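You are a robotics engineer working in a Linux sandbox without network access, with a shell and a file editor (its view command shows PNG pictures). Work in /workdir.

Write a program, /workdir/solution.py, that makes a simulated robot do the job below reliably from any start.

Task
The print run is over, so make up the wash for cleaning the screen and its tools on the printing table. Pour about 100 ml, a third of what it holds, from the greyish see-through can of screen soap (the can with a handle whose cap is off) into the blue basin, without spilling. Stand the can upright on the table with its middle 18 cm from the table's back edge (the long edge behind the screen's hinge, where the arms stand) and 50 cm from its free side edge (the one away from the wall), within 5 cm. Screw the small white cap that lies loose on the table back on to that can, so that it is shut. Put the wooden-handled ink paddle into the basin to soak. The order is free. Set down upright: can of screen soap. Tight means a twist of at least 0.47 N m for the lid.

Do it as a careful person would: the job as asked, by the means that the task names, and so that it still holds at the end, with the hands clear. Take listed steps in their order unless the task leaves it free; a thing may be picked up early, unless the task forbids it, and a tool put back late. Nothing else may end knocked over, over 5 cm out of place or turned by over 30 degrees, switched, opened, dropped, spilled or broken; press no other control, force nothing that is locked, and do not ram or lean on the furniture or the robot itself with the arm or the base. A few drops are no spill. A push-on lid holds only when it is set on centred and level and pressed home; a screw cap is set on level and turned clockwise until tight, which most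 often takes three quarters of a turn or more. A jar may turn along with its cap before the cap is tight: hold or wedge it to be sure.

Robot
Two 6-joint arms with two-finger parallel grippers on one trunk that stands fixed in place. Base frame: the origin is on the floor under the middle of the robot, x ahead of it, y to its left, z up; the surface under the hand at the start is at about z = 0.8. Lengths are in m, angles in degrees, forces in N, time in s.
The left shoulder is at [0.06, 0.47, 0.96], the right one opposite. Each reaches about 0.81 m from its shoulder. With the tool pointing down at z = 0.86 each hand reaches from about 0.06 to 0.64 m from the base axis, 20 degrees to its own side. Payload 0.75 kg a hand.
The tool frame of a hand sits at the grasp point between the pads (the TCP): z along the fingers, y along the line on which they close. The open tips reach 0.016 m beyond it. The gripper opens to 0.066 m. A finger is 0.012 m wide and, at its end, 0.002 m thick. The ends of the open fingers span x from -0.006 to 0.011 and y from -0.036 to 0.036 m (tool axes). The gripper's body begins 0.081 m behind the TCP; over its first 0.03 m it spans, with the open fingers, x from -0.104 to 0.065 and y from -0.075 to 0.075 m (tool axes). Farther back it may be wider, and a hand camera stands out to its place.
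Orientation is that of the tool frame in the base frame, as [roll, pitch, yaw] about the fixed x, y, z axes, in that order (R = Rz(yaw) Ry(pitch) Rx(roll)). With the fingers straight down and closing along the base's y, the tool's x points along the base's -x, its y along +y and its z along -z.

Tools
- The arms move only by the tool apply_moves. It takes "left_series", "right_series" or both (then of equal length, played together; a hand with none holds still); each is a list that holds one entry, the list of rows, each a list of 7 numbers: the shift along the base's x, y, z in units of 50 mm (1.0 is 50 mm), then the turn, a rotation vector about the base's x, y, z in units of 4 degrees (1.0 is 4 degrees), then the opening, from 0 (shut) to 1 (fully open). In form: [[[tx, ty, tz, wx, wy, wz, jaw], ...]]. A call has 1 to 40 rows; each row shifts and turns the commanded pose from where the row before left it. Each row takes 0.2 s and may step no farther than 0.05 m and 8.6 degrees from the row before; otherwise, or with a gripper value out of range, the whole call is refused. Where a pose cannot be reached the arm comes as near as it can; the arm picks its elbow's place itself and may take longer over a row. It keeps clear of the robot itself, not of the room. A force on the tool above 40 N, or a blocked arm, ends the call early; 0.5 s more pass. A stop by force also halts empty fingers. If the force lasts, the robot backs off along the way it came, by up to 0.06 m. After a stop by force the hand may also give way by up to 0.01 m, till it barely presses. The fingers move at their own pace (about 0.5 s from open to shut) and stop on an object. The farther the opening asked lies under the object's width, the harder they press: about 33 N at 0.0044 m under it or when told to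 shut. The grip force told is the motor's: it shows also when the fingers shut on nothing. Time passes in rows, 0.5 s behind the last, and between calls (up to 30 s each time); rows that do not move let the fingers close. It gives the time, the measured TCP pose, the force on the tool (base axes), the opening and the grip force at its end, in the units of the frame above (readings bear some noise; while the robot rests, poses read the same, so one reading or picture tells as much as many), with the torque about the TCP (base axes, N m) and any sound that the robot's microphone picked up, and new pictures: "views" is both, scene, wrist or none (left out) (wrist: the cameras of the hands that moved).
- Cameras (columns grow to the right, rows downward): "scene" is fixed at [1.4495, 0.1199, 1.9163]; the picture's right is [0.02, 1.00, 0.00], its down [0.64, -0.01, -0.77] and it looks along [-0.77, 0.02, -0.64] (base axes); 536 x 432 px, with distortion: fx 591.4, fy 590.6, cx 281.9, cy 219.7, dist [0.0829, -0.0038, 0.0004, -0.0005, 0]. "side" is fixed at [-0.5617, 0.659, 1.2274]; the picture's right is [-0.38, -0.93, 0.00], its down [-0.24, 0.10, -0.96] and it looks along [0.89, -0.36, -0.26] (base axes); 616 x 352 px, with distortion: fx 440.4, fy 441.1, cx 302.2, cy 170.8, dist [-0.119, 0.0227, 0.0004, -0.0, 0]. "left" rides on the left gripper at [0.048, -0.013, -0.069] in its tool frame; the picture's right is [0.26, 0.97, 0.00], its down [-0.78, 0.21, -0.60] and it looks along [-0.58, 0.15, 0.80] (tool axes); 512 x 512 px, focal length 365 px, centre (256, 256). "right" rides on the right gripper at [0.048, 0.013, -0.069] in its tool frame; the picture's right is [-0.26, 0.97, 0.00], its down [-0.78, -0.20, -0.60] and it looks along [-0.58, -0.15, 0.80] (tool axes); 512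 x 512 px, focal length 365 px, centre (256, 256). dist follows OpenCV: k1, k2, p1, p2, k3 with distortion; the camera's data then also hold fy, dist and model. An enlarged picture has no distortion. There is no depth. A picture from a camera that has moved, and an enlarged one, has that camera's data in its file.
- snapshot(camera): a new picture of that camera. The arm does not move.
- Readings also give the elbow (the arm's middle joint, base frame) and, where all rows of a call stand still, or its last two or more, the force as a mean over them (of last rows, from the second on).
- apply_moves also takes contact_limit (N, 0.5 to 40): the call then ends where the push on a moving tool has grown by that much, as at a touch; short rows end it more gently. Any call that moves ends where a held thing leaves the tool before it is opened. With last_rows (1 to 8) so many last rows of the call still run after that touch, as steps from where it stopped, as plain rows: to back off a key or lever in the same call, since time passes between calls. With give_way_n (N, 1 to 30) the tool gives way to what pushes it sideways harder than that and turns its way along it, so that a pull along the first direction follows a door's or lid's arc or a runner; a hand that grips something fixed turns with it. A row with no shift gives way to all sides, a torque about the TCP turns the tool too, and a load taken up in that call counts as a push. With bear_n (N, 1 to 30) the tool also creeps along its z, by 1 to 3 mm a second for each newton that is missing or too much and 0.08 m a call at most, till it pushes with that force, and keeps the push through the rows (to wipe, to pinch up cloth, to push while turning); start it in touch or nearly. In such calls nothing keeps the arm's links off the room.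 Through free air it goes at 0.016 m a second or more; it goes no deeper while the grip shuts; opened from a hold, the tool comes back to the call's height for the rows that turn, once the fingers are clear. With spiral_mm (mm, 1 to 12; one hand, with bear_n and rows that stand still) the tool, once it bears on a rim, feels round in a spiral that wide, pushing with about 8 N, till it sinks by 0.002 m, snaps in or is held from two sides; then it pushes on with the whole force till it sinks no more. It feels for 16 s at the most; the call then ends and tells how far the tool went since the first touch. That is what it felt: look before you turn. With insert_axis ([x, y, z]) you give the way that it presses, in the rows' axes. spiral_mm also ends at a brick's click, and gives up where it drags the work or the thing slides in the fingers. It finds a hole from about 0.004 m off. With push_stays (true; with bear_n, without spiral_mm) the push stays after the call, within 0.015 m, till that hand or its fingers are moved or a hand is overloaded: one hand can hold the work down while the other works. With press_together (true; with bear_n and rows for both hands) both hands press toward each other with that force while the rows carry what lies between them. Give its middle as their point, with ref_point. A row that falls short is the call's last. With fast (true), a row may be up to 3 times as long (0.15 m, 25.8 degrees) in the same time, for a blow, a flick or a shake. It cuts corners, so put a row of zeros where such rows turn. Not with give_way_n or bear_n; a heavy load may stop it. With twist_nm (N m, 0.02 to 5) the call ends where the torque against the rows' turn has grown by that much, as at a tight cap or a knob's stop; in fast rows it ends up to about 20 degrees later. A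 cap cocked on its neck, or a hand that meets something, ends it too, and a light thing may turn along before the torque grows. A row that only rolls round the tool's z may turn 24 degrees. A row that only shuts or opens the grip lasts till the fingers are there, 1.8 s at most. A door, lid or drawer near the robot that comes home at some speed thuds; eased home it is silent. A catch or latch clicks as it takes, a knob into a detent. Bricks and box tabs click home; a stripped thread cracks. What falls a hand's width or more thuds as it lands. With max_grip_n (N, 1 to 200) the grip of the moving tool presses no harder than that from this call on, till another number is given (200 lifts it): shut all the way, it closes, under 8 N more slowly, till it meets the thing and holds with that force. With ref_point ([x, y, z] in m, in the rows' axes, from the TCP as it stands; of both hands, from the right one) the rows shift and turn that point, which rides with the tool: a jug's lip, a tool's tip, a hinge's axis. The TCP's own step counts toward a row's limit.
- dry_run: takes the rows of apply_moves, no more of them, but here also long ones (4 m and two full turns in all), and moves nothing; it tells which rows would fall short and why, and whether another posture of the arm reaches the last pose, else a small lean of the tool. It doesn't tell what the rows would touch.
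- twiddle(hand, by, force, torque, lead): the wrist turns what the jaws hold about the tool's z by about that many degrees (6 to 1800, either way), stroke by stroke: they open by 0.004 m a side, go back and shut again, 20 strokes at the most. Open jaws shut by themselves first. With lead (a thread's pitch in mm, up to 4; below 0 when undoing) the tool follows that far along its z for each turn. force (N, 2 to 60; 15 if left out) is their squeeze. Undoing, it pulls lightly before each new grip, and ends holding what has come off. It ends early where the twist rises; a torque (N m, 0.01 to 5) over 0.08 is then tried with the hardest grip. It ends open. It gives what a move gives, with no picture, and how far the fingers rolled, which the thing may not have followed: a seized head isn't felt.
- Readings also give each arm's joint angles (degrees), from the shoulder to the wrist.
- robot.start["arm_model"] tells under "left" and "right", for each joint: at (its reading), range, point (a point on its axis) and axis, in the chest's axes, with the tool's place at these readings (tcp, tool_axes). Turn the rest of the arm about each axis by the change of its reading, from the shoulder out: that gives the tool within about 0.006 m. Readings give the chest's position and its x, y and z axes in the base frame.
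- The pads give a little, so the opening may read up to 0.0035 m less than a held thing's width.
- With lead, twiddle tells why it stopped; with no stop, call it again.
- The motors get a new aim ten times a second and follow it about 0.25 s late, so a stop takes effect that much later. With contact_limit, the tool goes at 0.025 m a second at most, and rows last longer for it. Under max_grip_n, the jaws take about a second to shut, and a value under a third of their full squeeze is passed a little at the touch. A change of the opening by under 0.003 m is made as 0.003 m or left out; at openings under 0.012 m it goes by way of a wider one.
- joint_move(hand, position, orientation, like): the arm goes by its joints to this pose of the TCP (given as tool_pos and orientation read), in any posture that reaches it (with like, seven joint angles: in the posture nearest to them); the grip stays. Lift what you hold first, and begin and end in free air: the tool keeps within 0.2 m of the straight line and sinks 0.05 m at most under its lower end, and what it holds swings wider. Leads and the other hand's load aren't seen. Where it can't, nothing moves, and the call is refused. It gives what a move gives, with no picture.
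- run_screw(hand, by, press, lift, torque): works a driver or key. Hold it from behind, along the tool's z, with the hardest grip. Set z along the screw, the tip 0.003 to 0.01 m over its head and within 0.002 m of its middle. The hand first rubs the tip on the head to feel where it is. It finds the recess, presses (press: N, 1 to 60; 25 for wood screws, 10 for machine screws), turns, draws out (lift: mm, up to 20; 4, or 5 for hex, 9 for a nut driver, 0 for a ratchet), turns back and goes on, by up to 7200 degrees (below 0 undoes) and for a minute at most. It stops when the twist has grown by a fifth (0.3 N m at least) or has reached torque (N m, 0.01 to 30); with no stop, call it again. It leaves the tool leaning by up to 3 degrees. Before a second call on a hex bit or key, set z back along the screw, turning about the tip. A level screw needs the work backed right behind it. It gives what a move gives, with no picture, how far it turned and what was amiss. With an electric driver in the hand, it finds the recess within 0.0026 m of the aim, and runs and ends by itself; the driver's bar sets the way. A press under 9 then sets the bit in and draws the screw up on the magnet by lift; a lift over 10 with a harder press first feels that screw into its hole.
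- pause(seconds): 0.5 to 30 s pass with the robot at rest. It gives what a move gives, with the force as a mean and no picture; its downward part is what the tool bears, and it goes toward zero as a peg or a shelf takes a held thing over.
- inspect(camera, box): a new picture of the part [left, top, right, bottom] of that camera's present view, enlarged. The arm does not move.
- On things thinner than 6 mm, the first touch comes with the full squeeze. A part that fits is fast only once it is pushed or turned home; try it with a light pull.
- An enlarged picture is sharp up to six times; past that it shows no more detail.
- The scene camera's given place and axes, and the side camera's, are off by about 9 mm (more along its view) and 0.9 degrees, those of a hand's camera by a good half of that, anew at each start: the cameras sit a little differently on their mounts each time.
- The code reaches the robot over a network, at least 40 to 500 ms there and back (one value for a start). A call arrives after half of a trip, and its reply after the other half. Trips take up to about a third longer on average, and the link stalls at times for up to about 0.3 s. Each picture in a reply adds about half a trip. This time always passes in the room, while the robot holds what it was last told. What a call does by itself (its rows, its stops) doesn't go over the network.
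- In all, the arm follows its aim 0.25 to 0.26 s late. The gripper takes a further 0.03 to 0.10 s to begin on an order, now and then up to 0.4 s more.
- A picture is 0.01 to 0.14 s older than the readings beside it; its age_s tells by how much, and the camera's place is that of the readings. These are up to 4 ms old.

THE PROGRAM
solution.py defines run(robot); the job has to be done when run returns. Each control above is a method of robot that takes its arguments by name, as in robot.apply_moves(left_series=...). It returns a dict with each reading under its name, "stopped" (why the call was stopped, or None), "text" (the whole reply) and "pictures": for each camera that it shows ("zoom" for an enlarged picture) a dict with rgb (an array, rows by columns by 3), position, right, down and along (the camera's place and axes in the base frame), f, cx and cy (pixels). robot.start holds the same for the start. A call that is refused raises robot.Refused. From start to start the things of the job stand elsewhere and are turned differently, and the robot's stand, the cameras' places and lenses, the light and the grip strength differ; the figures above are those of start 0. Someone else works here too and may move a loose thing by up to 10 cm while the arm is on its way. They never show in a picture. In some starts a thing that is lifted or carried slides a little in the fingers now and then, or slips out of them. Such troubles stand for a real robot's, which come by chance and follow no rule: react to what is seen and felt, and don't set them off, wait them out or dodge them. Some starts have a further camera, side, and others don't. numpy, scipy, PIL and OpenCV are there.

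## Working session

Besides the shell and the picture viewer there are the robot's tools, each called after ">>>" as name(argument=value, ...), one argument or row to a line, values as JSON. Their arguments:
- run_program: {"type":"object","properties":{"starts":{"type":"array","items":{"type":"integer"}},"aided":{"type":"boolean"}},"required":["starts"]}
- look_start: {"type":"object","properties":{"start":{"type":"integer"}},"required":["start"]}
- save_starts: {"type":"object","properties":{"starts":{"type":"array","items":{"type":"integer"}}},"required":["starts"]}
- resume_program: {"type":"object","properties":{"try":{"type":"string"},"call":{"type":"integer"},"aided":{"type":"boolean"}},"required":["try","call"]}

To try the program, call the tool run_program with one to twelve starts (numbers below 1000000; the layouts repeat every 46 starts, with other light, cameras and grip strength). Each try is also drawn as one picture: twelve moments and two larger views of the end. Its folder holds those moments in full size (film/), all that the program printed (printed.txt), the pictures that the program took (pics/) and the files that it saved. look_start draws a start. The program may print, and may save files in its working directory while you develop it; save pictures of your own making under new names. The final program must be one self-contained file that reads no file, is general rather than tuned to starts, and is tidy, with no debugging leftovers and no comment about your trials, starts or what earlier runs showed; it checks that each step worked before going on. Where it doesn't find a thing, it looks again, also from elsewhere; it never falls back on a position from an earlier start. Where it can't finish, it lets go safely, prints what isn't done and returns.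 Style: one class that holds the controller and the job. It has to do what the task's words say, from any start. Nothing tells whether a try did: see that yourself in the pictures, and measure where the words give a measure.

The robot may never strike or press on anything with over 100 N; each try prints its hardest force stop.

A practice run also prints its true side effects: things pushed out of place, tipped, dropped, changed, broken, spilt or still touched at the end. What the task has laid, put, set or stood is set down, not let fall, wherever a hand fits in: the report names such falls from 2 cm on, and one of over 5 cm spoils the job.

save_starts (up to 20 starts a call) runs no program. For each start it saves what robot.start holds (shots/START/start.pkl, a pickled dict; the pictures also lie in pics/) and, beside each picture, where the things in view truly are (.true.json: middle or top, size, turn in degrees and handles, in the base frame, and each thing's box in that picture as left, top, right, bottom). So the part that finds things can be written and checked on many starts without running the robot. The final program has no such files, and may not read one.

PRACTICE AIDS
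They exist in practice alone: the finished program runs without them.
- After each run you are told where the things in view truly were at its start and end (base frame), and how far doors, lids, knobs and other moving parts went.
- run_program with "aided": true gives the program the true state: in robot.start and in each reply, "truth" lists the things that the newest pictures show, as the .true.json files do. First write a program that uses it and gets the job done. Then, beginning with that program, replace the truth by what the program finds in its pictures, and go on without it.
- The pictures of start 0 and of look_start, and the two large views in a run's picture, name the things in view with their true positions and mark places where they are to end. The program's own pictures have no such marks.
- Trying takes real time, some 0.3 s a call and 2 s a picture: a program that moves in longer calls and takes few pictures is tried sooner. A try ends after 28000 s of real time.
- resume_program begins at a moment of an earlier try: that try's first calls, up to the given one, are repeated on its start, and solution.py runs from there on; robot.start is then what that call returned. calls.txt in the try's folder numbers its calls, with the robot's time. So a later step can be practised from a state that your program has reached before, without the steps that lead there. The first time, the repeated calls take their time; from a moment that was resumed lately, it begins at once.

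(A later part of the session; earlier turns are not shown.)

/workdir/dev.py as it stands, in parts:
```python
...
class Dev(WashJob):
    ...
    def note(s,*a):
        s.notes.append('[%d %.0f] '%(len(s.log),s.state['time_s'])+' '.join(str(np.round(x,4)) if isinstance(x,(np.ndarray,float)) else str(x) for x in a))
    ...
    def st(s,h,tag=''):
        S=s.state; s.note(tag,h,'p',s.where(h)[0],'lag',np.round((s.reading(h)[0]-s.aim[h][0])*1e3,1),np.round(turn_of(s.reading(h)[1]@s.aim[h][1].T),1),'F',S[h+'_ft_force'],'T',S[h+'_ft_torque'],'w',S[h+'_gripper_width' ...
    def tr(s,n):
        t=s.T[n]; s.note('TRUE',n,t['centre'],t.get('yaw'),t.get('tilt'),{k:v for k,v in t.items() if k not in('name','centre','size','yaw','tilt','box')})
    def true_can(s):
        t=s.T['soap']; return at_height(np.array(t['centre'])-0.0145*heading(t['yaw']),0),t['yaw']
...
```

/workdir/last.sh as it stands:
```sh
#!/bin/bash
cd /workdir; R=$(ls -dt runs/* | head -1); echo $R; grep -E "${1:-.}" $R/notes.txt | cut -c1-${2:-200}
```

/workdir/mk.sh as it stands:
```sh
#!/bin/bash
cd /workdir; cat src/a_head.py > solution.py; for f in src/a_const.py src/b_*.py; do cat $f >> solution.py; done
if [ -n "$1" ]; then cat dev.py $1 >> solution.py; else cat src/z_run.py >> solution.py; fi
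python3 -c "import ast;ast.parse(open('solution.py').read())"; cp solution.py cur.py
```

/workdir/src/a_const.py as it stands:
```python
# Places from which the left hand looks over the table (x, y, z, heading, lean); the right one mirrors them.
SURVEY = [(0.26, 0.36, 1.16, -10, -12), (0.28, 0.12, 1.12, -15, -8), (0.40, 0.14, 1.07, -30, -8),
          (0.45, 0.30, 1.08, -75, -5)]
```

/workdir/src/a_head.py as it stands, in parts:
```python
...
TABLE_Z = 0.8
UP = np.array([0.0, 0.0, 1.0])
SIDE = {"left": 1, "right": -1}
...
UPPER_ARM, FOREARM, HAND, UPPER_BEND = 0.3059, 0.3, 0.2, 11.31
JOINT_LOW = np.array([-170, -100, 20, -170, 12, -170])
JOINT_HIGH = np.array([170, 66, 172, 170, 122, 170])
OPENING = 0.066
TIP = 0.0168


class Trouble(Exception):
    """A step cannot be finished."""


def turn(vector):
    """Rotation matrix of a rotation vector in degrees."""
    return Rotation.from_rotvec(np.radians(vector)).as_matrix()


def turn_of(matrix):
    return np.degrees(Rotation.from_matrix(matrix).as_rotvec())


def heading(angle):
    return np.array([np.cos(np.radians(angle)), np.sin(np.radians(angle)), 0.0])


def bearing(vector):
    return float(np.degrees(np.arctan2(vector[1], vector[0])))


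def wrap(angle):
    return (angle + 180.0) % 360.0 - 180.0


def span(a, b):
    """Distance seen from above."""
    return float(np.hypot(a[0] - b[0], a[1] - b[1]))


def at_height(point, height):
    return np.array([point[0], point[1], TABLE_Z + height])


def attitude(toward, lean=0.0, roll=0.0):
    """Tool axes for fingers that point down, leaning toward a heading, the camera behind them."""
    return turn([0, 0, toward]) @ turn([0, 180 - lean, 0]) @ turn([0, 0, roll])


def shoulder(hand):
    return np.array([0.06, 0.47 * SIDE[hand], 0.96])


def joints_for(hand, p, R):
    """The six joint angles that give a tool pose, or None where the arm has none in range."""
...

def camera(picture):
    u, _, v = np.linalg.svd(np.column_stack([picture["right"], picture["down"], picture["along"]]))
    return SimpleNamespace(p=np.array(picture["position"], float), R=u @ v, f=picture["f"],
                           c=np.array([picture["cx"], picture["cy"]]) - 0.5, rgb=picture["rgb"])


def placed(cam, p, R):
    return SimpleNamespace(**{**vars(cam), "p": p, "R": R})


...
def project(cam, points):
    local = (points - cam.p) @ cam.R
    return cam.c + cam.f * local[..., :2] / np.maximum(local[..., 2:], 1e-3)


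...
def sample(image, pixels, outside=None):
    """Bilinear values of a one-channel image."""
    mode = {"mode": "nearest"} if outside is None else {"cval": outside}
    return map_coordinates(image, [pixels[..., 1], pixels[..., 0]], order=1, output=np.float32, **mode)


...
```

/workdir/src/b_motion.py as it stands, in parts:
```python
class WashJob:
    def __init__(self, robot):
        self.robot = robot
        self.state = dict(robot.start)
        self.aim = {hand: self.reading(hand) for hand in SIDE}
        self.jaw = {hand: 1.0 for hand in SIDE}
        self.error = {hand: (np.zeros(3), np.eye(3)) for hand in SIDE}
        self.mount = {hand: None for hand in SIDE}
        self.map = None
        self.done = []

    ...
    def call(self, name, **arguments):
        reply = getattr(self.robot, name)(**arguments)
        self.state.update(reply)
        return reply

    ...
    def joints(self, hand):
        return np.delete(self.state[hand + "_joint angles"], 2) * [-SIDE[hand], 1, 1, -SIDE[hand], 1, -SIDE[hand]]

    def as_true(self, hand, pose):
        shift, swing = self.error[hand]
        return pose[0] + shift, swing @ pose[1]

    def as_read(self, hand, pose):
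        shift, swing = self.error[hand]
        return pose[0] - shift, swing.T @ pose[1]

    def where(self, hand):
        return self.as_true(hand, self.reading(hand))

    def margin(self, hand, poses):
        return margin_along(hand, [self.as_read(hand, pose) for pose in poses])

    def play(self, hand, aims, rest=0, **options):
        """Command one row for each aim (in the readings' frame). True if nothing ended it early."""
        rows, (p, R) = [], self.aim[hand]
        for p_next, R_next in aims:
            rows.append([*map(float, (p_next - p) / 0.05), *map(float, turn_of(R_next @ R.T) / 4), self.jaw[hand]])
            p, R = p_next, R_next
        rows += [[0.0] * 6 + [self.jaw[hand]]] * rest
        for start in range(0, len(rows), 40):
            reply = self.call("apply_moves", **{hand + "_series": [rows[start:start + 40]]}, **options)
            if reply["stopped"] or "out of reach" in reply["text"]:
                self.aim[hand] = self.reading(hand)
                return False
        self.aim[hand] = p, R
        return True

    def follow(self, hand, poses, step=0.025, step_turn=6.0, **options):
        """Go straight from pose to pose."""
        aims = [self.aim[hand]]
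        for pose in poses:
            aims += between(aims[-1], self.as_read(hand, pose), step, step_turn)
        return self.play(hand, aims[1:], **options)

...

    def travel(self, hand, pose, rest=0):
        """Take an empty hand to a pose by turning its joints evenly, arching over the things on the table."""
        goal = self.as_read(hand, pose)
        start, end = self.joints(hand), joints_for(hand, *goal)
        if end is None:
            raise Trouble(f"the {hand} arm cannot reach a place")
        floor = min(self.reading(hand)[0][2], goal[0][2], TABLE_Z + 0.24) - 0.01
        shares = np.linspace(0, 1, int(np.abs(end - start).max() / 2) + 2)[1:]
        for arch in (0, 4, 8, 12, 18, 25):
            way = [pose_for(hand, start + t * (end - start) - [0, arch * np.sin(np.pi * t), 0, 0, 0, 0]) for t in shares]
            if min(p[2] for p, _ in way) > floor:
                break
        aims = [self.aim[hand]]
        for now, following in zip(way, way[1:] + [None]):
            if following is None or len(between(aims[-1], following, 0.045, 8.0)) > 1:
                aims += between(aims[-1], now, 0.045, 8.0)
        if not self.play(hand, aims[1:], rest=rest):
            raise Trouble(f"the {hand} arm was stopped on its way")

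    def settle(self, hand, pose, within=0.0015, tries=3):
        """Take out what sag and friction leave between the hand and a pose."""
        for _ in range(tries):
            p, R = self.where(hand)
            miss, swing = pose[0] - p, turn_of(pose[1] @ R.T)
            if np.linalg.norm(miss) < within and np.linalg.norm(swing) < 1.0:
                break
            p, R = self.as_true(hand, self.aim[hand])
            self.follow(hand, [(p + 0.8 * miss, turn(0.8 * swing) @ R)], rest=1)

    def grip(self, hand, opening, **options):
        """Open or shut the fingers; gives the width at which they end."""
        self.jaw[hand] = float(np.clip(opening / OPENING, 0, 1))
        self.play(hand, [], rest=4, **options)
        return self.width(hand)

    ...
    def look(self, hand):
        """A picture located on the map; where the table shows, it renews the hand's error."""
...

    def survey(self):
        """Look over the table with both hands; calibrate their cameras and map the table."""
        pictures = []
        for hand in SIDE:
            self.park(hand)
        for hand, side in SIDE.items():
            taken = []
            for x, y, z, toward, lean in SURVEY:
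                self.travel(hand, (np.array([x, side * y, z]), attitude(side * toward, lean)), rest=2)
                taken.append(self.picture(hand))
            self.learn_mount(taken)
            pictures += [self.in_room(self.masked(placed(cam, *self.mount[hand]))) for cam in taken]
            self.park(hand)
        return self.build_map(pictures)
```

View /workdir/v/a.png

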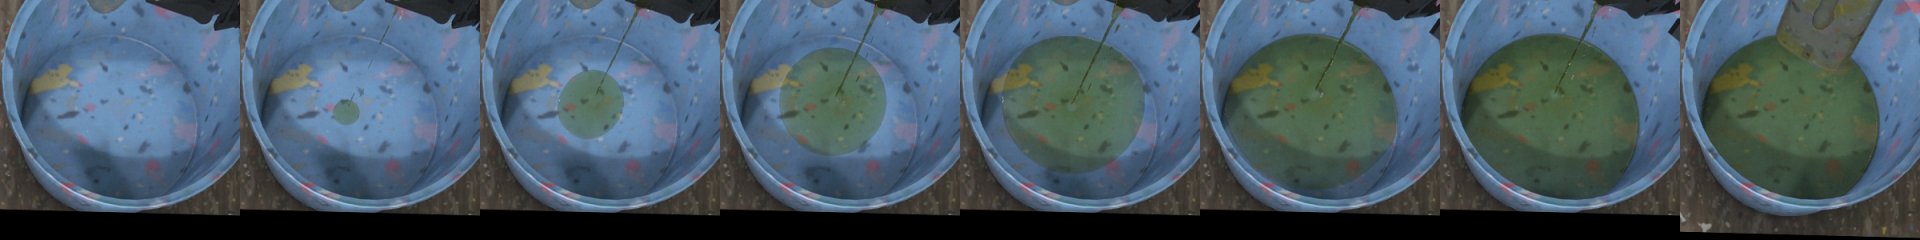

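```bash
cd /workdir; python3 - <<'E'
s=open('src/a_head.py').read()
a=s.index('def turn(vector)'); b=s.index('def camera(picture)')
new='''def turn(vector):
    """Rotation matrices of rotation vectors in degrees."""
    vector = np.asarray(vector, float)
    return Rotation.from_rotvec(np.radians(vector.reshape(-1, 3))).as_matrix().reshape(*vector.shape, 3)


def turn_of(matrix):
    return np.degrees(Rotation.from_matrix(matrix).as_rotvec())


def spin(angle):
    """Rotation about the upright."""
    return turn(np.multiply.outer(angle, UP))


def nod(angle):
    return turn(np.multiply.outer(angle, [0, 1, 0]))


def heading(angle):
    angle = np.radians(angle)
    return np.stack([np.cos(angle), np.sin(angle), np.zeros_like(angle)], -1)


def bearing(vector):
    return np.degrees(np.arctan2(vector[..., 1], vector[..., 0]))


def wrap(angle):
    return (angle + 180.0) % 360.0 - 180.0


def span(a, b):
    """Distance seen from above."""
    return np.hypot(a[..., 0] - b[..., 0], a[..., 1] - b[..., 1])


def at_height(point, height):
    return point * [1, 1, 0] + np.multiply.outer(TABLE_Z + height, UP)


def combinations(*choices):
    """Flat arrays that together run through all combinations of the choices."""
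    return [axis.ravel() for axis in np.meshgrid(*choices, indexing="ij")]


def attitude(toward, lean=0.0, roll=0.0):
    """Tool axes for fingers that point down and lean toward a heading; unrolled, the camera is below them."""
    return spin(toward) @ nod(180 - lean) @ spin(roll)


def shoulder(hand):
    return np.array([0.06, 0.47 * SIDE[hand], 0.96])


def joints_for(hand, p, R):
    """The six joint angles for tool poses; where a pose is too far, the elbow is out of its range."""
    w = p - HAND * R[..., 2] - shoulder(hand)
    d = np.clip(np.linalg.norm(w, axis=-1), 0.02, UPPER_ARM + FOREARM - 1e-6)
    slope = np.arctan2(np.hypot(w[..., 0], w[..., 1]), w[..., 2])
    upper = np.degrees(slope - np.arccos((UPPER_ARM**2 + d * d - FOREARM**2) / (2 * UPPER_ARM * d)))
    fore = np.degrees(slope + np.arccos((FOREARM**2 + d * d - UPPER_ARM**2) / (2 * FOREARM * d)))
    M = np.swapaxes(spin(bearing(w)) @ nod(fore), -1, -2) @ R
    wrist = np.degrees([np.arctan2(M[..., 1, 2], M[..., 0, 2]), np.arccos(np.clip(M[..., 2, 2], -1, 1)),
                        np.arctan2(M[..., 2, 1], -M[..., 2, 0])])
    return np.stack([bearing(w), upper - UPPER_BEND, fore - upper + UPPER_BEND, *wrist], -1)


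def joint_margin(q):
    """How many degrees the joints stay inside their ranges."""
    return np.minimum(q - JOINT_LOW, JOINT_HIGH - q).min(-1)


def pose_for(hand, q):
    """Tool poses at joint angles."""
    base = spin(q[..., 0])
    fore = base @ nod(q[..., 1] + q[..., 2])
    R = fore @ spin(q[..., 3]) @ nod(q[..., 4]) @ spin(q[..., 5])
    elbow = shoulder(hand) + UPPER_ARM * (base @ nod(q[..., 1] + UPPER_BEND))[..., 2]
    return elbow + FOREARM * fore[..., 2] + HAND * R[..., 2], R


def between(a, b, step, step_turn):
    """Evenly spaced poses from after a up to b."""
    shift, swing = b[0] - a[0], turn_of(b[1] @ a[1].T)
    count = int(max(1, np.ceil(np.linalg.norm(shift) / step), np.ceil(np.linalg.norm(swing) / step_turn)))
    return [(a[0] + shift * k / count, turn(swing * k / count) @ a[1]) for k in range(1, count + 1)]


def in_pose(p, R, points):
    """Points of a body, for each of its poses."""
    return p[..., None, :] + points @ np.swapaxes(R, -1, -2)


'''
s=s[:a]+new+s[b:]
s=s.replace('''TIP = 0.0168
''','''TIP = 0.0168
# Points on the outside of the open hand, in tool axes: fingers, body, the bracket on its back, wrist.
FINGER_POINTS = np.array([[x, side * y, z] for side in (-1, 1) for x, y, z in
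                          ((0.003, 0.036, TIP), (0.018, 0.052, -0.03), (-0.018, 0.045, -0.03))])
BODY_POINTS = np.array([[x, y, z] for z in (-0.081, -0.135) for x, y in
                        ((0.065, -0.03), (0.065, 0.03), (0.03, -0.075), (0.03, 0.075), (-0.035, -0.075),
                         (-0.035, 0.075), (-0.104, -0.03), (-0.104, 0.03), (-0.06, 0), (0, 0))]
                       + [[x, y, z] for z in (-0.18, -0.24) for x, y in ((0.04, 0), (-0.04, 0), (0, 0.04), (0, -0.04))])
HAND_POINTS = np.vstack([FINGER_POINTS, BODY_POINTS])
''')
open('src/a_head.py','w').write(s)
s=open('src/b_motion.py').read()
a=s.index('    def margin(self'); b=s.index('    def play(self')
s=s[:a]+'''    def margin(self, hand, p, R):
        return joint_margin(joints_for(hand, *self.as_read(hand, (p, R))))

    def way_margin(self, hand, p, R):
        """The least margin along ways (poses on the last axis); negative where a joint would have to jump."""
        q = joints_for(hand, *self.as_read(hand, (p, R)))
        return np.where(np.abs(np.diff(q, axis=-2)).max((-1, -2)) < 60, joint_margin(q).min(-1), -1.0)

    def room(self, points, can=True):
        """The least distance of points (on the last axis) from the table, its clutter, the basin and the can."""
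        height = points[..., 2] - TABLE_Z
        free = height - np.where(points[..., 0] > self.back_edge + FREE_DEPTH, 0.07, 0.012)
        free = np.minimum(free, np.maximum(height - 0.06, points[..., 0] - PLATFORM_EDGE))
        posts = [(self.basin, BASIN_RADIUS, BASIN_HEIGHT)]
        if can and self.can is not None:
            posts += [(self.can.place, 0.055, CAN_HEIGHT), (self.can.place + 0.055 * heading(self.can.yaw), 0.02, 0.145)]
        for place, radius, top in posts:
            if place is not None:
                free = np.minimum(free, np.maximum(height - top, span(points, place) - radius))
        return free.min(-1)

'''+s[b:]
a=s.index('    def travel(self'); b=s.index('    def settle(self')
s=s[:a]+'''    def travel(self, hand, pose, rest=0):
        """Take an empty or lightly loaded hand to a pose by turning its joints evenly, arching over things."""
        start, end = self.joints(hand), joints_for(hand, *self.as_read(hand, pose))
        if joint_margin(end) < -3:
            raise Trouble(f"the {hand} arm cannot reach a place")
        shares = np.linspace(0, 1, int(np.abs(end - start).max()) + 12)[:, None]
        hump = np.minimum(1, 3.5 * np.sin(np.pi * shares))
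        best = None
        for arch in (0, 4, 8, 12, 18, 25, 35):
            p, R = pose_for(hand, start + shares * (end - start) - arch * hump * [0, 1, 0, 0, 0, 0])
            room = self.room(in_pose(*self.as_true(hand, (p, R)), HAND_POINTS))
            spare = (room - np.minimum(0.04, min(room[0], room[-1]) - 0.003)).min()
            if best is None or spare > best[0]:
                best = spare, list(zip(p, R))
            if spare >= 0:
                break
        aims, way = [self.aim[hand]], best[1]
        for now, following in zip(way, way[1:] + [None]):
            if following is None or len(between(aims[-1], following, 0.04, 8.0)) > 1:
                aims += between(aims[-1], now, 0.04, 8.0)
        if not self.play(hand, aims[1:], rest=rest):
            raise Trouble(f"the {hand} arm was stopped on its way")

'''+s[b:]
s=s.replace("        self.map = None\n","        self.map = self.basin = self.can = None\n        self.back_edge, self.side_edge = PLATFORM_EDGE, None\n")
s=s.replace('''    def survey(self):''','''    def view(self, hand, target, eyes, costs):
        """Look at a target from the cheapest of the camera places that the hand can take; None if there is none."""
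        mount_p, mount_R = self.mount[hand]
        pixel_ray = mount_R @ [0, -0.28, 0.96]
        across = np.cross(pixel_ray, [0, 1, 0]) / np.linalg.norm(np.cross(pixel_ray, [0, 1, 0]))
        k, roll = combinations(np.arange(len(eyes)), np.arange(0, 360, 15))
        sight = target - eyes[k]
        slope = np.degrees(np.arctan2(np.hypot(sight[:, 0], sight[:, 1]), sight[:, 2]))
        R = spin(bearing(sight)) @ nod(slope) @ spin(roll) @ np.array([across, np.cross(pixel_ray, across), pixel_ray])
        p = eyes[k] - R @ mount_p
        q = joints_for(hand, *self.as_read(hand, (p, R)))
        cost = costs[k] + np.abs(q - self.joints(hand)).max(1) / 400
        cost[(joint_margin(q) < 4) | (self.room(in_pose(p, R, HAND_POINTS)) < 0.03)] = np.inf
        if not np.isfinite(cost.min()):
            return None
        self.travel(hand, (p[cost.argmin()], R[cost.argmin()]), rest=3)
        return self.look(hand)

    def view_from(self, hand, target, side, slope, distance, leeway=(60, 25, 0.12)):
        """Look at a target from about a bearing, a slope over the level and a distance."""
        steps = combinations(np.linspace(-1, 1, 9), np.linspace(-1, 1, 5), np.linspace(0, 1, 3))
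        sides, slopes, distances = (mean + step * most for mean, step, most in zip((side, slope, distance), steps, leeway))
        eyes = target + distances[:, None] * (spin(sides) @ nod(90 - slopes))[..., 2]
        return self.view(hand, target, eyes, np.square(steps).sum(0))

    def close_up(self, cam, target, half):
        """An enlarged picture of what a hand camera, still in place, shows round a target."""
        size = cam.rgb.shape[0]
        reach = min(max(half * cam.f / np.linalg.norm(target - cam.p), 43), size / 2)
        middle = np.clip(project(cam, target), reach, size - reach)
        box = [int(v) for v in (*(middle - reach), *(middle + reach))]
        zoom = camera(self.call("inspect", camera=cam.hand, box=box)["pictures"]["zoom"])
        zoom.hand, zoom.width = cam.hand, cam.width
        pixels = np.dstack(np.meshgrid(np.arange(zoom.rgb.shape[1]), np.arange(zoom.rgb.shape[0])))
        zoom.clear = (sample(cam.clear, cam.c + (pixels - zoom.c) * cam.f / zoom.f) > 0.5).astype(np.uint8)
        return placed(zoom, cam.p, cam.R)

    def survey(self):''')
open('src/b_motion.py','w').write(s)
open('src/a_const.py','a').write('')
s=open('src/a_const.py').read()
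s='''# The things of the job and the strip of table that is free for them.
BASIN_RADIUS, BASIN_HEIGHT = 0.15, 0.113
CAN_HEIGHT, NECK_RADIUS, NECK_FOOT = 0.163, 0.016, 0.143
PLATFORM_EDGE, FREE_DEPTH = 0.22, 0.29
'''+s
open('src/a_const.py','w').write(s)
E
cat >> dev.py <<'E'
def aid(s):
    s.basin=at_height(np.array(s.T['basin']['centre']),0); k=s.T['table']['top']; s.back_edge=k[0]-0.125; s.side_edge=k[1]-0.6
    p,y=s.true_can(); s.can=SimpleNamespace(place=p,yaw=y)
E
cat > e7.py <<'E'
def experiment(s):
    aid(s); s.views=s.survey(); h='left'; s.zs=[]
    axis,yaw=s.true_can(); lean=80; az=-75; b=s.basin
    def level(tag):
        s.call('snapshot',camera='left'); axis,yaw=s.true_can(); s.can=SimpleNamespace(place=axis,yaw=yaw); s.tr('soap')
        t=at_height(axis,0.045); c=s.view_from('right',t,-120,22,0.2); z=s.close_up(c,t,0.07); s.zs.append((tag,axis,yaw,c,z))
        c=s.view_from('right',b,-100,60,0.36,(40,20,0.2)); z=s.close_up(c,b,0.16); s.zs.append(('pool',b,0,c,z)); s.st('right','pool'); s.note(c.p)
    level('full')
    R=attitude(az,lean,180); p=at_height(axis,0.150)-0.005*R[:,2]
    s.note('room',s.room(in_pose(p,R,BODY_POINTS),can=False),s.margin(h,p,R))
    s.travel(h,(p+0.08*UP,R)); s.follow(h,[(p+0.04*UP,R)],rest=2); s.look(h)
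    s.follow(h,[(p,R)],step=0.012,rest=1); s.settle(h,(p,R)); s.st(h); s.look(h)
    s.grip(h,0); s.st(h,'shut'); s.look(h); s.tr('soap')
    az=-65
    def P(t): return at_height(b-0.02*heading(az+90),0.025+max(0.205,0.14+0.16*np.cos(np.radians(t))+0.04*np.sin(np.radians(t)))),turn(-t*heading(az))@attitude(az,lean,180)
    for T,n in((91,7),(93,3),(95,3),(97,3),(99,3)):
        s.shift(h,0.2*UP,step=0.02); s.follow(h,[P(0)]+[P(x) for x in np.linspace(0,T-6,8)[1:]]); s.follow(h,[P(T)],step_turn=2); s.note('--',T)
        for i in range(n):
            if n==3: s.call('pause',seconds=2.5)
            s.zoom('scene',b+0.03*UP,0.2); s.note('t')
            if n==7: s.call('pause',seconds=1)
        s.call('snapshot',camera='left'); s.call('snapshot',camera='right'); s.tr('soap')
        s.follow(h,[P(x) for x in range(80,-1,-10)]+[(p+0.2*UP,R),(p+0.04*UP,R)],rest=1); s.shift(h,-0.04*UP,step=0.008,rest=2)
        level(T)
    s.grip(h,0.066); s.shift(h,0.1*UP)
E
./mk.sh e7.py
```

```text
(no output)
```

>>> run_program(
  starts=[14],
  aided=true,
)

```text
start 14: the program ran to its end; ended at 165 s after 85 calls; force stops 0; side effects: cleaner can tipped; picture: runs/011_start14/film.png
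truly, at the start (base frame, m): can of screen soap middle [0.532, -0.022, 0.881], turned -62.0 degrees; blue basin middle [0.401, 0.482, 0.856], turned -175.0 degrees; back strip of the printing table top [0.395, 0.18, 0.8], turned 90.0 degrees; ink paddle middle [0.324, -0.062, 0.806], turned -86.0 degrees; lid middle [0.42, -0.06, 0.808], turned 90.0 degrees
truly, at the end (base frame, m): can of screen soap middle [0.39, 0.453, 0.847], turned -83.0 degrees; blue basin middle [0.396, 0.455, 0.856], turned 167.0 degrees; back strip of the printing table top [0.395, 0.18, 0.8], turned 90.0 degrees; ink paddle middle [0.324, -0.062, 0.806], turned -86.0 degrees; lid middle [0.42, -0.06, 0.808], turned 90.0 degrees; pink squeegee middle [0.68, -0.171, 0.81], turned -74.0 degrees; roll of grey tape middle [0.572, -0.3, 0.812], turned 90.0 degrees; clear tape on the mesh middle [0.785, 0.2, 0.811], its own corners [[0.797, 0.075, 0.811], [0.797, 0.325, 0.811], [0.773, 0.325, 0.811], [0.773, 0.075, 0.811]], 100% lying open; small squeegee middle [0.694, -0.346, 0.81], turned 152.0 degrees; strip of yellow tape middle [0.714, 0.377, 0.846], turned 76.0 degrees
Traceback (most recent call last):
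  File "solution.py", line 572, in run
    try: experiment(s)
         ~~~~~~~~~~^^^
  File "solution.py", line 601, in experiment
    level(T)
    ~~~~~^^^
  File "solution.py", line 583, in level
    t=at_height(axis,0.045); c=s.view_from('right',t,-120,22,0.2); z=s.close_up(c,t,0.07); s.zs.append((tag,axis,yaw,c,z))
                                                                     ~~~~~~~~~~^^^^^^^^^^
  File "solution.py", line 512, in close_up
    size = cam.rgb.shape[0]
           ^^^^^^^
AttributeError: 'NoneType' object has no attribute 'rgb'
```

```bash
cd /workdir; ./last.sh . 200 | sed "s/F \[.*T \[[^]]*\]//; s/{'foot_top_z'://" | grep -v '] t$' | head -42
```

```text
runs/011_start14
[21 27] TRUE soap [0.532, -0.022, 0.881] -62.0 0  [0.8, 0.963]}
[23 34] look right 88 [10.4 -4.9  6.4] [ 2.9  4.9 -6.2]
[27 47] look right 252 [ 2.2 -4.8  5. ] [ 4.3  7.5 -2.6]
[28 47] pool right p [0.321  0.1935 1.023 ] lag [ 1.6 -2.5 -6.8] [-1.4  1.   0. ]  w 0.066 0.1 q [  70   42   52  -10   26 -141]
[28 47] [0.3412 0.1333 1.0861]
[28 47] room 0.0505 23.6622
[31 54] look left 382 [ 0.9 -1.5 -0.3] [ 0.9 -1.2 -0.8]
[35 60]  left p [ 0.523  -0.0043  0.9499] lag [-3.2  2.7 -7.2] [1.5 1.2 1. ]  w 0.066 0.0 q [ -35   42   81 -113   43  -53]
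[36 60] look left 206 [ 1.2 -1.7  0.6] [ 0.8 -1.2 -0.7]
[37 62] shut left p [ 0.5236 -0.0046  0.951 ] lag [-2.9  2.6 -7. ] [1.6 1.3 0.9]  w 0.0312 33.6 q [ -35   42   80 -113   43  -54]
[38 62] look left 157 [ 1.2 -1.8  0.4] [ 0.8 -1.2 -0.7]
[38 62] TRUE soap [0.531, -0.022, 0.882] -62.0 1  [0.8, 0.964]}
[42 77] -- 91
[58 89] TRUE soap [0.32, 0.426, 1.028] -65.0 90  [0.971, 1.084]}
[62 102] TRUE soap [0.535, -0.019, 0.882] -59.0 1  [0.799, 0.964]}
[65 114] look right 125 [ 8.7 -7.1  4.5] [ 4.5  4.3 -6.5]
[69 126] look right 287 [ 1.8 -5.2  5. ] [ 4.4  7.5 -2.6]
[70 126] pool right p [0.3204 0.194  1.0257] lag [-0.3 -3.8 -6. ] [-1.4  0.8  0.1]  w 0.066 0.0 q [  70   43   49   -9   30 -142]
[70 126] [0.3415 0.1355 1.0902]
[72 138]   ! apply_moves stopped in row 38 (left hand): the held thing left the tool; the commanded pose is now the measured one ['stopped in row 38 (left hand): the held thing left the tool; the comm
[73 141] -- 93
[81 151] TRUE soap [0.39, 0.453, 0.847] -83.0 90  [0.803, 0.891]}
[85 164] TRUE soap [0.39, 0.453, 0.847] -83.0 90  [0.803, 0.891]}
[85 164] Traceback (most recent call last):
  File "solution.py", line 572, in run
    try: experiment(s)
         ~~~~~~~~~~^^^
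  File "solution.py", line 601, in experiment
    level(T)
    ~~~~~^^^
  File "solution.py", line 583, in level
    t=at_height(axis,0.045); c=s.view_from('right',t,-120,22,0.2); z=s.close_up(c,t,0.07); s.zs.append((tag,axis,yaw,c,z))
                                                                     ~~~~~~~~~~^^^^^^^^^^
  File "solution.py", line 512, in close_up
    size = cam.rgb.shape[0]
           ^^^^^^^
AttributeError: 'NoneType' object has no attribute 'rgb'
```

```bash
cd /workdir && ls -la . src runs && cat mk.sh last.sh && cat src/a_head.py src/a_const.py
```

```text
.:
total 192
drwxr-xr-x  8 agent agent  4096 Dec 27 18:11 .
drwxr-xr-x 22 root  root   4096 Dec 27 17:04 ..
-rw-r--r--  1 agent agent  4235 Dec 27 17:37 base.py
-rw-r--r--  1 agent agent 29829 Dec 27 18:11 cur.py
-rw-r--r--  1 agent agent  2741 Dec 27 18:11 dev.py
-rw-r--r--  1 agent agent  1084 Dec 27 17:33 e1.py
-rw-r--r--  1 agent agent  1500 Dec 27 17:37 e2.py
-rw-r--r--  1 agent agent   146 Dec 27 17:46 e3.py
-rw-r--r--  1 agent agent  1982 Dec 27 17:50 e4.py
-rw-r--r--  1 agent agent   765 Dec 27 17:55 e5.py
-rw-r--r--  1 agent agent  1482 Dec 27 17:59 e6.py
-rw-r--r--  1 agent agent  1749 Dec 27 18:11 e7.py
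-rw-r--r--  1 agent agent   407 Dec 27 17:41 f1.py
-rw-r--r--  1 agent agent  3957 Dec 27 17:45 f2.py
-rw-r--r--  1 agent agent   879 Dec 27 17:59 k1.py
-rwxr-xr-x  1 agent agent   115 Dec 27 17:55 last.sh
-rw-r--r--  1 agent agent  1228 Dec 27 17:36 lib.py
-rw-r--r--  1 agent agent  2314 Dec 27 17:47 m1.py
-rwxr-xr-x  1 agent agent   302 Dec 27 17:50 mk.sh
-rw-r--r--  1 agent agent   808 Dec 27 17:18 mont.py
-rw-r--r--  1 agent agent   663 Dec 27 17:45 nom.pkl
-rw-r--r--  1 agent agent   884 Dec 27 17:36 o1.py
-rw-r--r--  1 agent agent  1030 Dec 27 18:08 p1.py
drwxr-xr-x  2 agent agent  4096 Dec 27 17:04 pics
-rw-r--r--  1 agent agent  4142 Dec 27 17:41 reg.py
drwxr-xr-x 16 agent agent  4096 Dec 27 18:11 runs
drwxr-xr-x 54 agent agent  4096 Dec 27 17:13 shots
-rw-r--r--  1 agent agent 29829 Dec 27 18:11 solution.py
drwxr-xr-x  2 agent agent  4096 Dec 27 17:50 src
drwxr-xr-x  3 agent agent  4096 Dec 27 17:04 start0
-rw-r--r--  1 agent agent   807 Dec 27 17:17 tab.py
drwxr-xr-x  2 agent agent  4096 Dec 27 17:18 v

runs:
total 64
drwxr-xr-x 16 agent agent 4096 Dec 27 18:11 .
drwxr-xr-x  8 agent agent 4096 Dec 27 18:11 ..
drwxr-xr-x  4 agent agent 4096 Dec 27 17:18 004_start0
drwxr-xr-x  4 agent agent 4096 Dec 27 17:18 004_start3
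drwxr-xr-x  4 agent agent 4096 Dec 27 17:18 004_start8
drwxr-xr-x  4 agent agent 4096 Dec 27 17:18 004_start9
drwxr-xr-x  4 agent agent 4096 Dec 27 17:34 005_start0
drwxr-xr-x  4 agent agent 4096 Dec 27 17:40 006_start0
drwxr-xr-x  4 agent agent 4096 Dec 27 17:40 006_start19
drwxr-xr-x  4 agent agent 4096 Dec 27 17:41 006_start43
drwxr-xr-x  4 agent agent 4096 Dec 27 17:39 006_start7
drwxr-xr-x  4 agent agent 4096 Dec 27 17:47 007_start45
drwxr-xr-x  4 agent agent 4096 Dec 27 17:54 008_start0
drwxr-xr-x  4 agent agent 4096 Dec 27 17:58 009_start0
drwxr-xr-x  4 agent agent 4096 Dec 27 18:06 010_start30
drwxr-xr-x  4 agent agent 4096 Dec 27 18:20 011_start14

src:
total 40
drwxr-xr-x 2 agent agent  4096 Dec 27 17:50 .
drwxr-xr-x 8 agent agent  4096 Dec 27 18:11 ..
-rw-r--r-- 1 agent agent   455 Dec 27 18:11 a_const.py
-rw-r--r-- 1 agent agent  9825 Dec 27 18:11 a_head.py
-rw-r--r-- 1 agent agent 15059 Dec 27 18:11 b_motion.py
#!/bin/bash
cd /workdir; cat src/a_head.py > solution.py; for f in src/a_const.py src/b_*.py; do cat $f >> solution.py; done
if [ -n "$1" ]; then cat dev.py $1 >> solution.py; else cat src/z_run.py >> solution.py; fi
python3 -c "import ast;ast.parse(open('solution.py').read())"; cp solution.py cur.py
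#!/bin/bash
cd /workdir; R=$(ls -dt runs/* | head -1); echo $R; grep -E "${1:-.}" $R/notes.txt | cut -c1-${2:-200}
"""Make up the screen wash: pour the soap, cap the can, stand it in its place, soak the paddle.

The arms' readings are off by millimetres and degrees, so the hand cameras are located on the
speckled table top, and all poses are planned in the frame of that map. Lengths in m, angles in degrees.
"""
from types import SimpleNamespace

import cv2
import numpy as np
from scipy.ndimage import map_coordinates
from scipy.optimize import least_squares
from scipy.spatial.transform import Rotation

TABLE_Z = 0.8
UP = np.array([0.0, 0.0, 1.0])
SIDE = {"left": 1, "right": -1}

# The arm: link lengths, the upper arm's built-in bend, and the joint ranges that are used.
# The wrist always stays bent the same way, clear of its singular straight posture.
UPPER_ARM, FOREARM, HAND, UPPER_BEND = 0.3059, 0.3, 0.2, 11.31
JOINT_LOW = np.array([-170, -100, 20, -170, 12, -170])
JOINT_HIGH = np.array([170, 66, 172, 170, 122, 170])
OPENING = 0.066
TIP = 0.0168
# Points on the outside of the open hand, in tool axes: fingers, body, the bracket on its back, wrist.
FINGER_POINTS = np.array([[x, side * y, z] for side in (-1, 1) for x, y, z in
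                          ((0.003, 0.036, TIP), (0.018, 0.052, -0.03), (-0.018, 0.045, -0.03))])
BODY_POINTS = np.array([[x, y, z] for z in (-0.081, -0.135) for x, y in
                        ((0.065, -0.03), (0.065, 0.03), (0.03, -0.075), (0.03, 0.075), (-0.035, -0.075),
                         (-0.035, 0.075), (-0.104, -0.03), (-0.104, 0.03), (-0.06, 0), (0, 0))]
                       + [[x, y, z] for z in (-0.18, -0.24) for x, y in ((0.04, 0), (-0.04, 0), (0, 0.04), (0, -0.04))])
HAND_POINTS = np.vstack([FINGER_POINTS, BODY_POINTS])


class Trouble(Exception):
    """A step cannot be finished."""


def turn(vector):
    """Rotation matrices of rotation vectors in degrees."""
    vector = np.asarray(vector, float)
    return Rotation.from_rotvec(np.radians(vector.reshape(-1, 3))).as_matrix().reshape(*vector.shape, 3)


def turn_of(matrix):
    return np.degrees(Rotation.from_matrix(matrix).as_rotvec())


def spin(angle):
    """Rotation about the upright."""
    return turn(np.multiply.outer(angle, UP))


def nod(angle):
    return turn(np.multiply.outer(angle, [0, 1, 0]))


def heading(angle):
    angle = np.radians(angle)
    return np.stack([np.cos(angle), np.sin(angle), np.zeros_like(angle)], -1)


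def bearing(vector):
    return np.degrees(np.arctan2(vector[..., 1], vector[..., 0]))


def wrap(angle):
    return (angle + 180.0) % 360.0 - 180.0


def span(a, b):
    """Distance seen from above."""
    return np.hypot(a[..., 0] - b[..., 0], a[..., 1] - b[..., 1])


def at_height(point, height):
    return point * [1, 1, 0] + np.multiply.outer(TABLE_Z + height, UP)


def combinations(*choices):
    """Flat arrays that together run through all combinations of the choices."""
    return [axis.ravel() for axis in np.meshgrid(*choices, indexing="ij")]


def attitude(toward, lean=0.0, roll=0.0):
    """Tool axes for fingers that point down and lean toward a heading; unrolled, the camera is below them."""
    return spin(toward) @ nod(180 - lean) @ spin(roll)


def shoulder(hand):
    return np.array([0.06, 0.47 * SIDE[hand], 0.96])


def joints_for(hand, p, R):
    """The six joint angles for tool poses; where a pose is too far, the elbow is out of its range."""
    w = p - HAND * R[..., 2] - shoulder(hand)
    d = np.clip(np.linalg.norm(w, axis=-1), 0.02, UPPER_ARM + FOREARM - 1e-6)
    slope = np.arctan2(np.hypot(w[..., 0], w[..., 1]), w[..., 2])
    upper = np.degrees(slope - np.arccos((UPPER_ARM**2 + d * d - FOREARM**2) / (2 * UPPER_ARM * d)))
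    fore = np.degrees(slope + np.arccos((FOREARM**2 + d * d - UPPER_ARM**2) / (2 * FOREARM * d)))
    M = np.swapaxes(spin(bearing(w)) @ nod(fore), -1, -2) @ R
    wrist = np.degrees([np.arctan2(M[..., 1, 2], M[..., 0, 2]), np.arccos(np.clip(M[..., 2, 2], -1, 1)),
                        np.arctan2(M[..., 2, 1], -M[..., 2, 0])])
    return np.stack([bearing(w), upper - UPPER_BEND, fore - upper + UPPER_BEND, *wrist], -1)


def joint_margin(q):
    """How many degrees the joints stay inside their ranges."""
    return np.minimum(q - JOINT_LOW, JOINT_HIGH - q).min(-1)


def pose_for(hand, q):
    """Tool poses at joint angles."""
    base = spin(q[..., 0])
    fore = base @ nod(q[..., 1] + q[..., 2])
    R = fore @ spin(q[..., 3]) @ nod(q[..., 4]) @ spin(q[..., 5])
    elbow = shoulder(hand) + UPPER_ARM * (base @ nod(q[..., 1] + UPPER_BEND))[..., 2]
    return elbow + FOREARM * fore[..., 2] + HAND * R[..., 2], R


def between(a, b, step, step_turn):
    """Evenly spaced poses from after a up to b."""
    shift, swing = b[0] - a[0], turn_of(b[1] @ a[1].T)
    count = int(max(1, np.ceil(np.linalg.norm(shift) / step), np.ceil(np.linalg.norm(swing) / step_turn)))
    return [(a[0] + shift * k / count, turn(swing * k / count) @ a[1]) for k in range(1, count + 1)]


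def in_pose(p, R, points):
    """Points of a body, for each of its poses."""
    return p[..., None, :] + points @ np.swapaxes(R, -1, -2)


def camera(picture):
    u, _, v = np.linalg.svd(np.column_stack([picture["right"], picture["down"], picture["along"]]))
    return SimpleNamespace(p=np.array(picture["position"], float), R=u @ v, f=picture["f"],
                           c=np.array([picture["cx"], picture["cy"]]) - 0.5, rgb=picture["rgb"])


def placed(cam, p, R):
    return SimpleNamespace(**{**vars(cam), "p": p, "R": R})


def nudged(cam, x):
    return placed(cam, cam.p + x[:3], turn(x[3:]) @ cam.R)


def project(cam, points):
    local = (points - cam.p) @ cam.R
    return cam.c + cam.f * local[..., :2] / np.maximum(local[..., 2:], 1e-3)


def on_plane(cam, pixels, height=0.0):
    """Where the rays of pixels meet the level plane at a height over the table."""
    flat = (pixels - cam.c) / cam.f
    rays = np.concatenate([flat, np.ones_like(flat[..., :1])], -1) @ cam.R.T
    return cam.p + rays * (TABLE_Z + height - cam.p[2]) / np.minimum(rays[..., 2:], -1e-3)


def sample(image, pixels, outside=None):
    """Bilinear values of a one-channel image."""
    mode = {"mode": "nearest"} if outside is None else {"cval": outside}
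    return map_coordinates(image, [pixels[..., 1], pixels[..., 0]], order=1, output=np.float32, **mode)


def blur(image, sigma):
    return cv2.GaussianBlur(image, (0, 0), sigma)


def grid(x0, x1, y0, y1, step, height=0.0):
    """Points of a level raster: rows along x, columns along y."""
    x, y = np.meshgrid(np.arange(x0, x1, step), np.arange(y0, y1, step), indexing="ij")
    return np.dstack([x, y, np.full_like(x, TABLE_Z + height)])


def rectify(cam, image, points):
    """An image of the camera resampled at a raster of points, and where those are in view."""
    pixels = project(cam, points).astype(np.float32)
    seen = cv2.remap(cam.clear, pixels, None, cv2.INTER_NEAREST) > 0
    return cv2.remap(image, pixels, None, cv2.INTER_LINEAR), seen


def finger_corners(side, width):
    """Outline of a finger in tool axes: root and tip of its near edge, tip and root of its far edge."""
    y = side * width / 2
    near, far = np.array([0.0079, y + side * 0.0022, TIP]), np.array([-0.0019, y, TIP])
    return np.array([near + 0.06 * np.array([0.2153, side * 0.3959, -1]), near,
                     far, far + 0.075 * np.array([-0.3425, side * 0.091, -1])])


def table_features(cam, step=0.001):
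    """Pixels, descriptors and supposed places of the speckles that a picture shows on the table."""
    points = grid(0.22, 0.70, max(-0.6, cam.p[1] - 0.45), min(0.7, cam.p[1] + 0.45), step)
    height = cam.p[2] - TABLE_Z
    grey = cv2.cvtColor(cam.rgb, cv2.COLOR_RGB2GRAY).astype(np.float32)
    flat, seen = rectify(cam, blur(grey, max(0.3, 0.35 * step * cam.f / height)), points)
    seen &= np.linalg.norm(points - cam.p, axis=2) < min(0.65, 3.2 * height)
    mask = cv2.erode(seen.astype(np.uint8), np.ones((7, 7), np.uint8))
    weight = mask.astype(np.float32)
    mean = blur(flat * weight, 15) / (blur(weight, 15) + 1e-3)
    flat = np.where(seen, np.clip(100 * flat / (mean + 1), 0, 255), 100).astype(np.uint8)
    sift = cv2.SIFT_create(contrastThreshold=0.015)
    spots = {(round(k.pt[0], 1), round(k.pt[1], 1)): k for k in sift.detect(flat, mask)}
    for spot in spots.values():
        spot.angle = 0
    spots, words = sift.compute(flat, list(spots.values()))
    if not spots:
        return SimpleNamespace(pixels=np.zeros((0, 2)), words=np.zeros((0, 128), np.float32), places=np.zeros((0, 3)))
    places = points[0, 0] + step * np.array([[k.pt[1] - 0.25, k.pt[0] - 0.25, 0] for k in spots])
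    return SimpleNamespace(pixels=project(cam, places), words=words, places=places)


def match_features(a, b, reach=0.08):
    """Index pairs of features that are alike, near each other and agree with one plane."""
    none = np.zeros(0, int), np.zeros(0, int)
    if min(len(a.words), len(b.words)) < 15:
        return none
    pa, pb = a.places[:, :2].astype(np.float32), b.places[:, :2].astype(np.float32)
    pairs = []
    for start in range(0, len(pa), 400):
        rows = slice(start, start + 400)
        cost = (a.words[rows] ** 2).sum(1)[:, None] + (b.words**2).sum(1) - 2 * a.words[rows] @ b.words.T
        cost[np.hypot(pa[rows, :1] - pb[:, 0], pa[rows, 1:] - pb[:, 1]) > reach] = 1e9
        best, least = cost.argmin(1), cost.min(1)
        cost[np.hypot(pb[best, :1] - pb[:, 0], pb[best, 1:] - pb[:, 1]) < 0.004] = 1e9
        good = np.flatnonzero((least < 0.64 * cost.min(1)) & (least < 1e8))
        pairs.append(np.column_stack([good + start, best[good]]))
    i, j = np.vstack(pairs).T
    if len(i) < 15:
        return none
    plane, agree = cv2.findHomography(pa[i], pb[j], cv2.RANSAC, 0.0012)
    if plane is None or agree.sum() < 15:
        return none
    return i[agree.ravel() > 0], j[agree.ravel() > 0]


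# The things of the job and the strip of table that is free for them.
BASIN_RADIUS, BASIN_HEIGHT = 0.15, 0.113
CAN_HEIGHT, NECK_RADIUS, NECK_FOOT = 0.163, 0.016, 0.143
PLATFORM_EDGE, FREE_DEPTH = 0.22, 0.29
# Places from which the left hand looks over the table (x, y, z, heading, lean); the right one mirrors them.
SURVEY = [(0.26, 0.36, 1.16, -10, -12), (0.28, 0.12, 1.12, -15, -8), (0.40, 0.14, 1.07, -30, -8),
          (0.45, 0.30, 1.08, -75, -5)]
```

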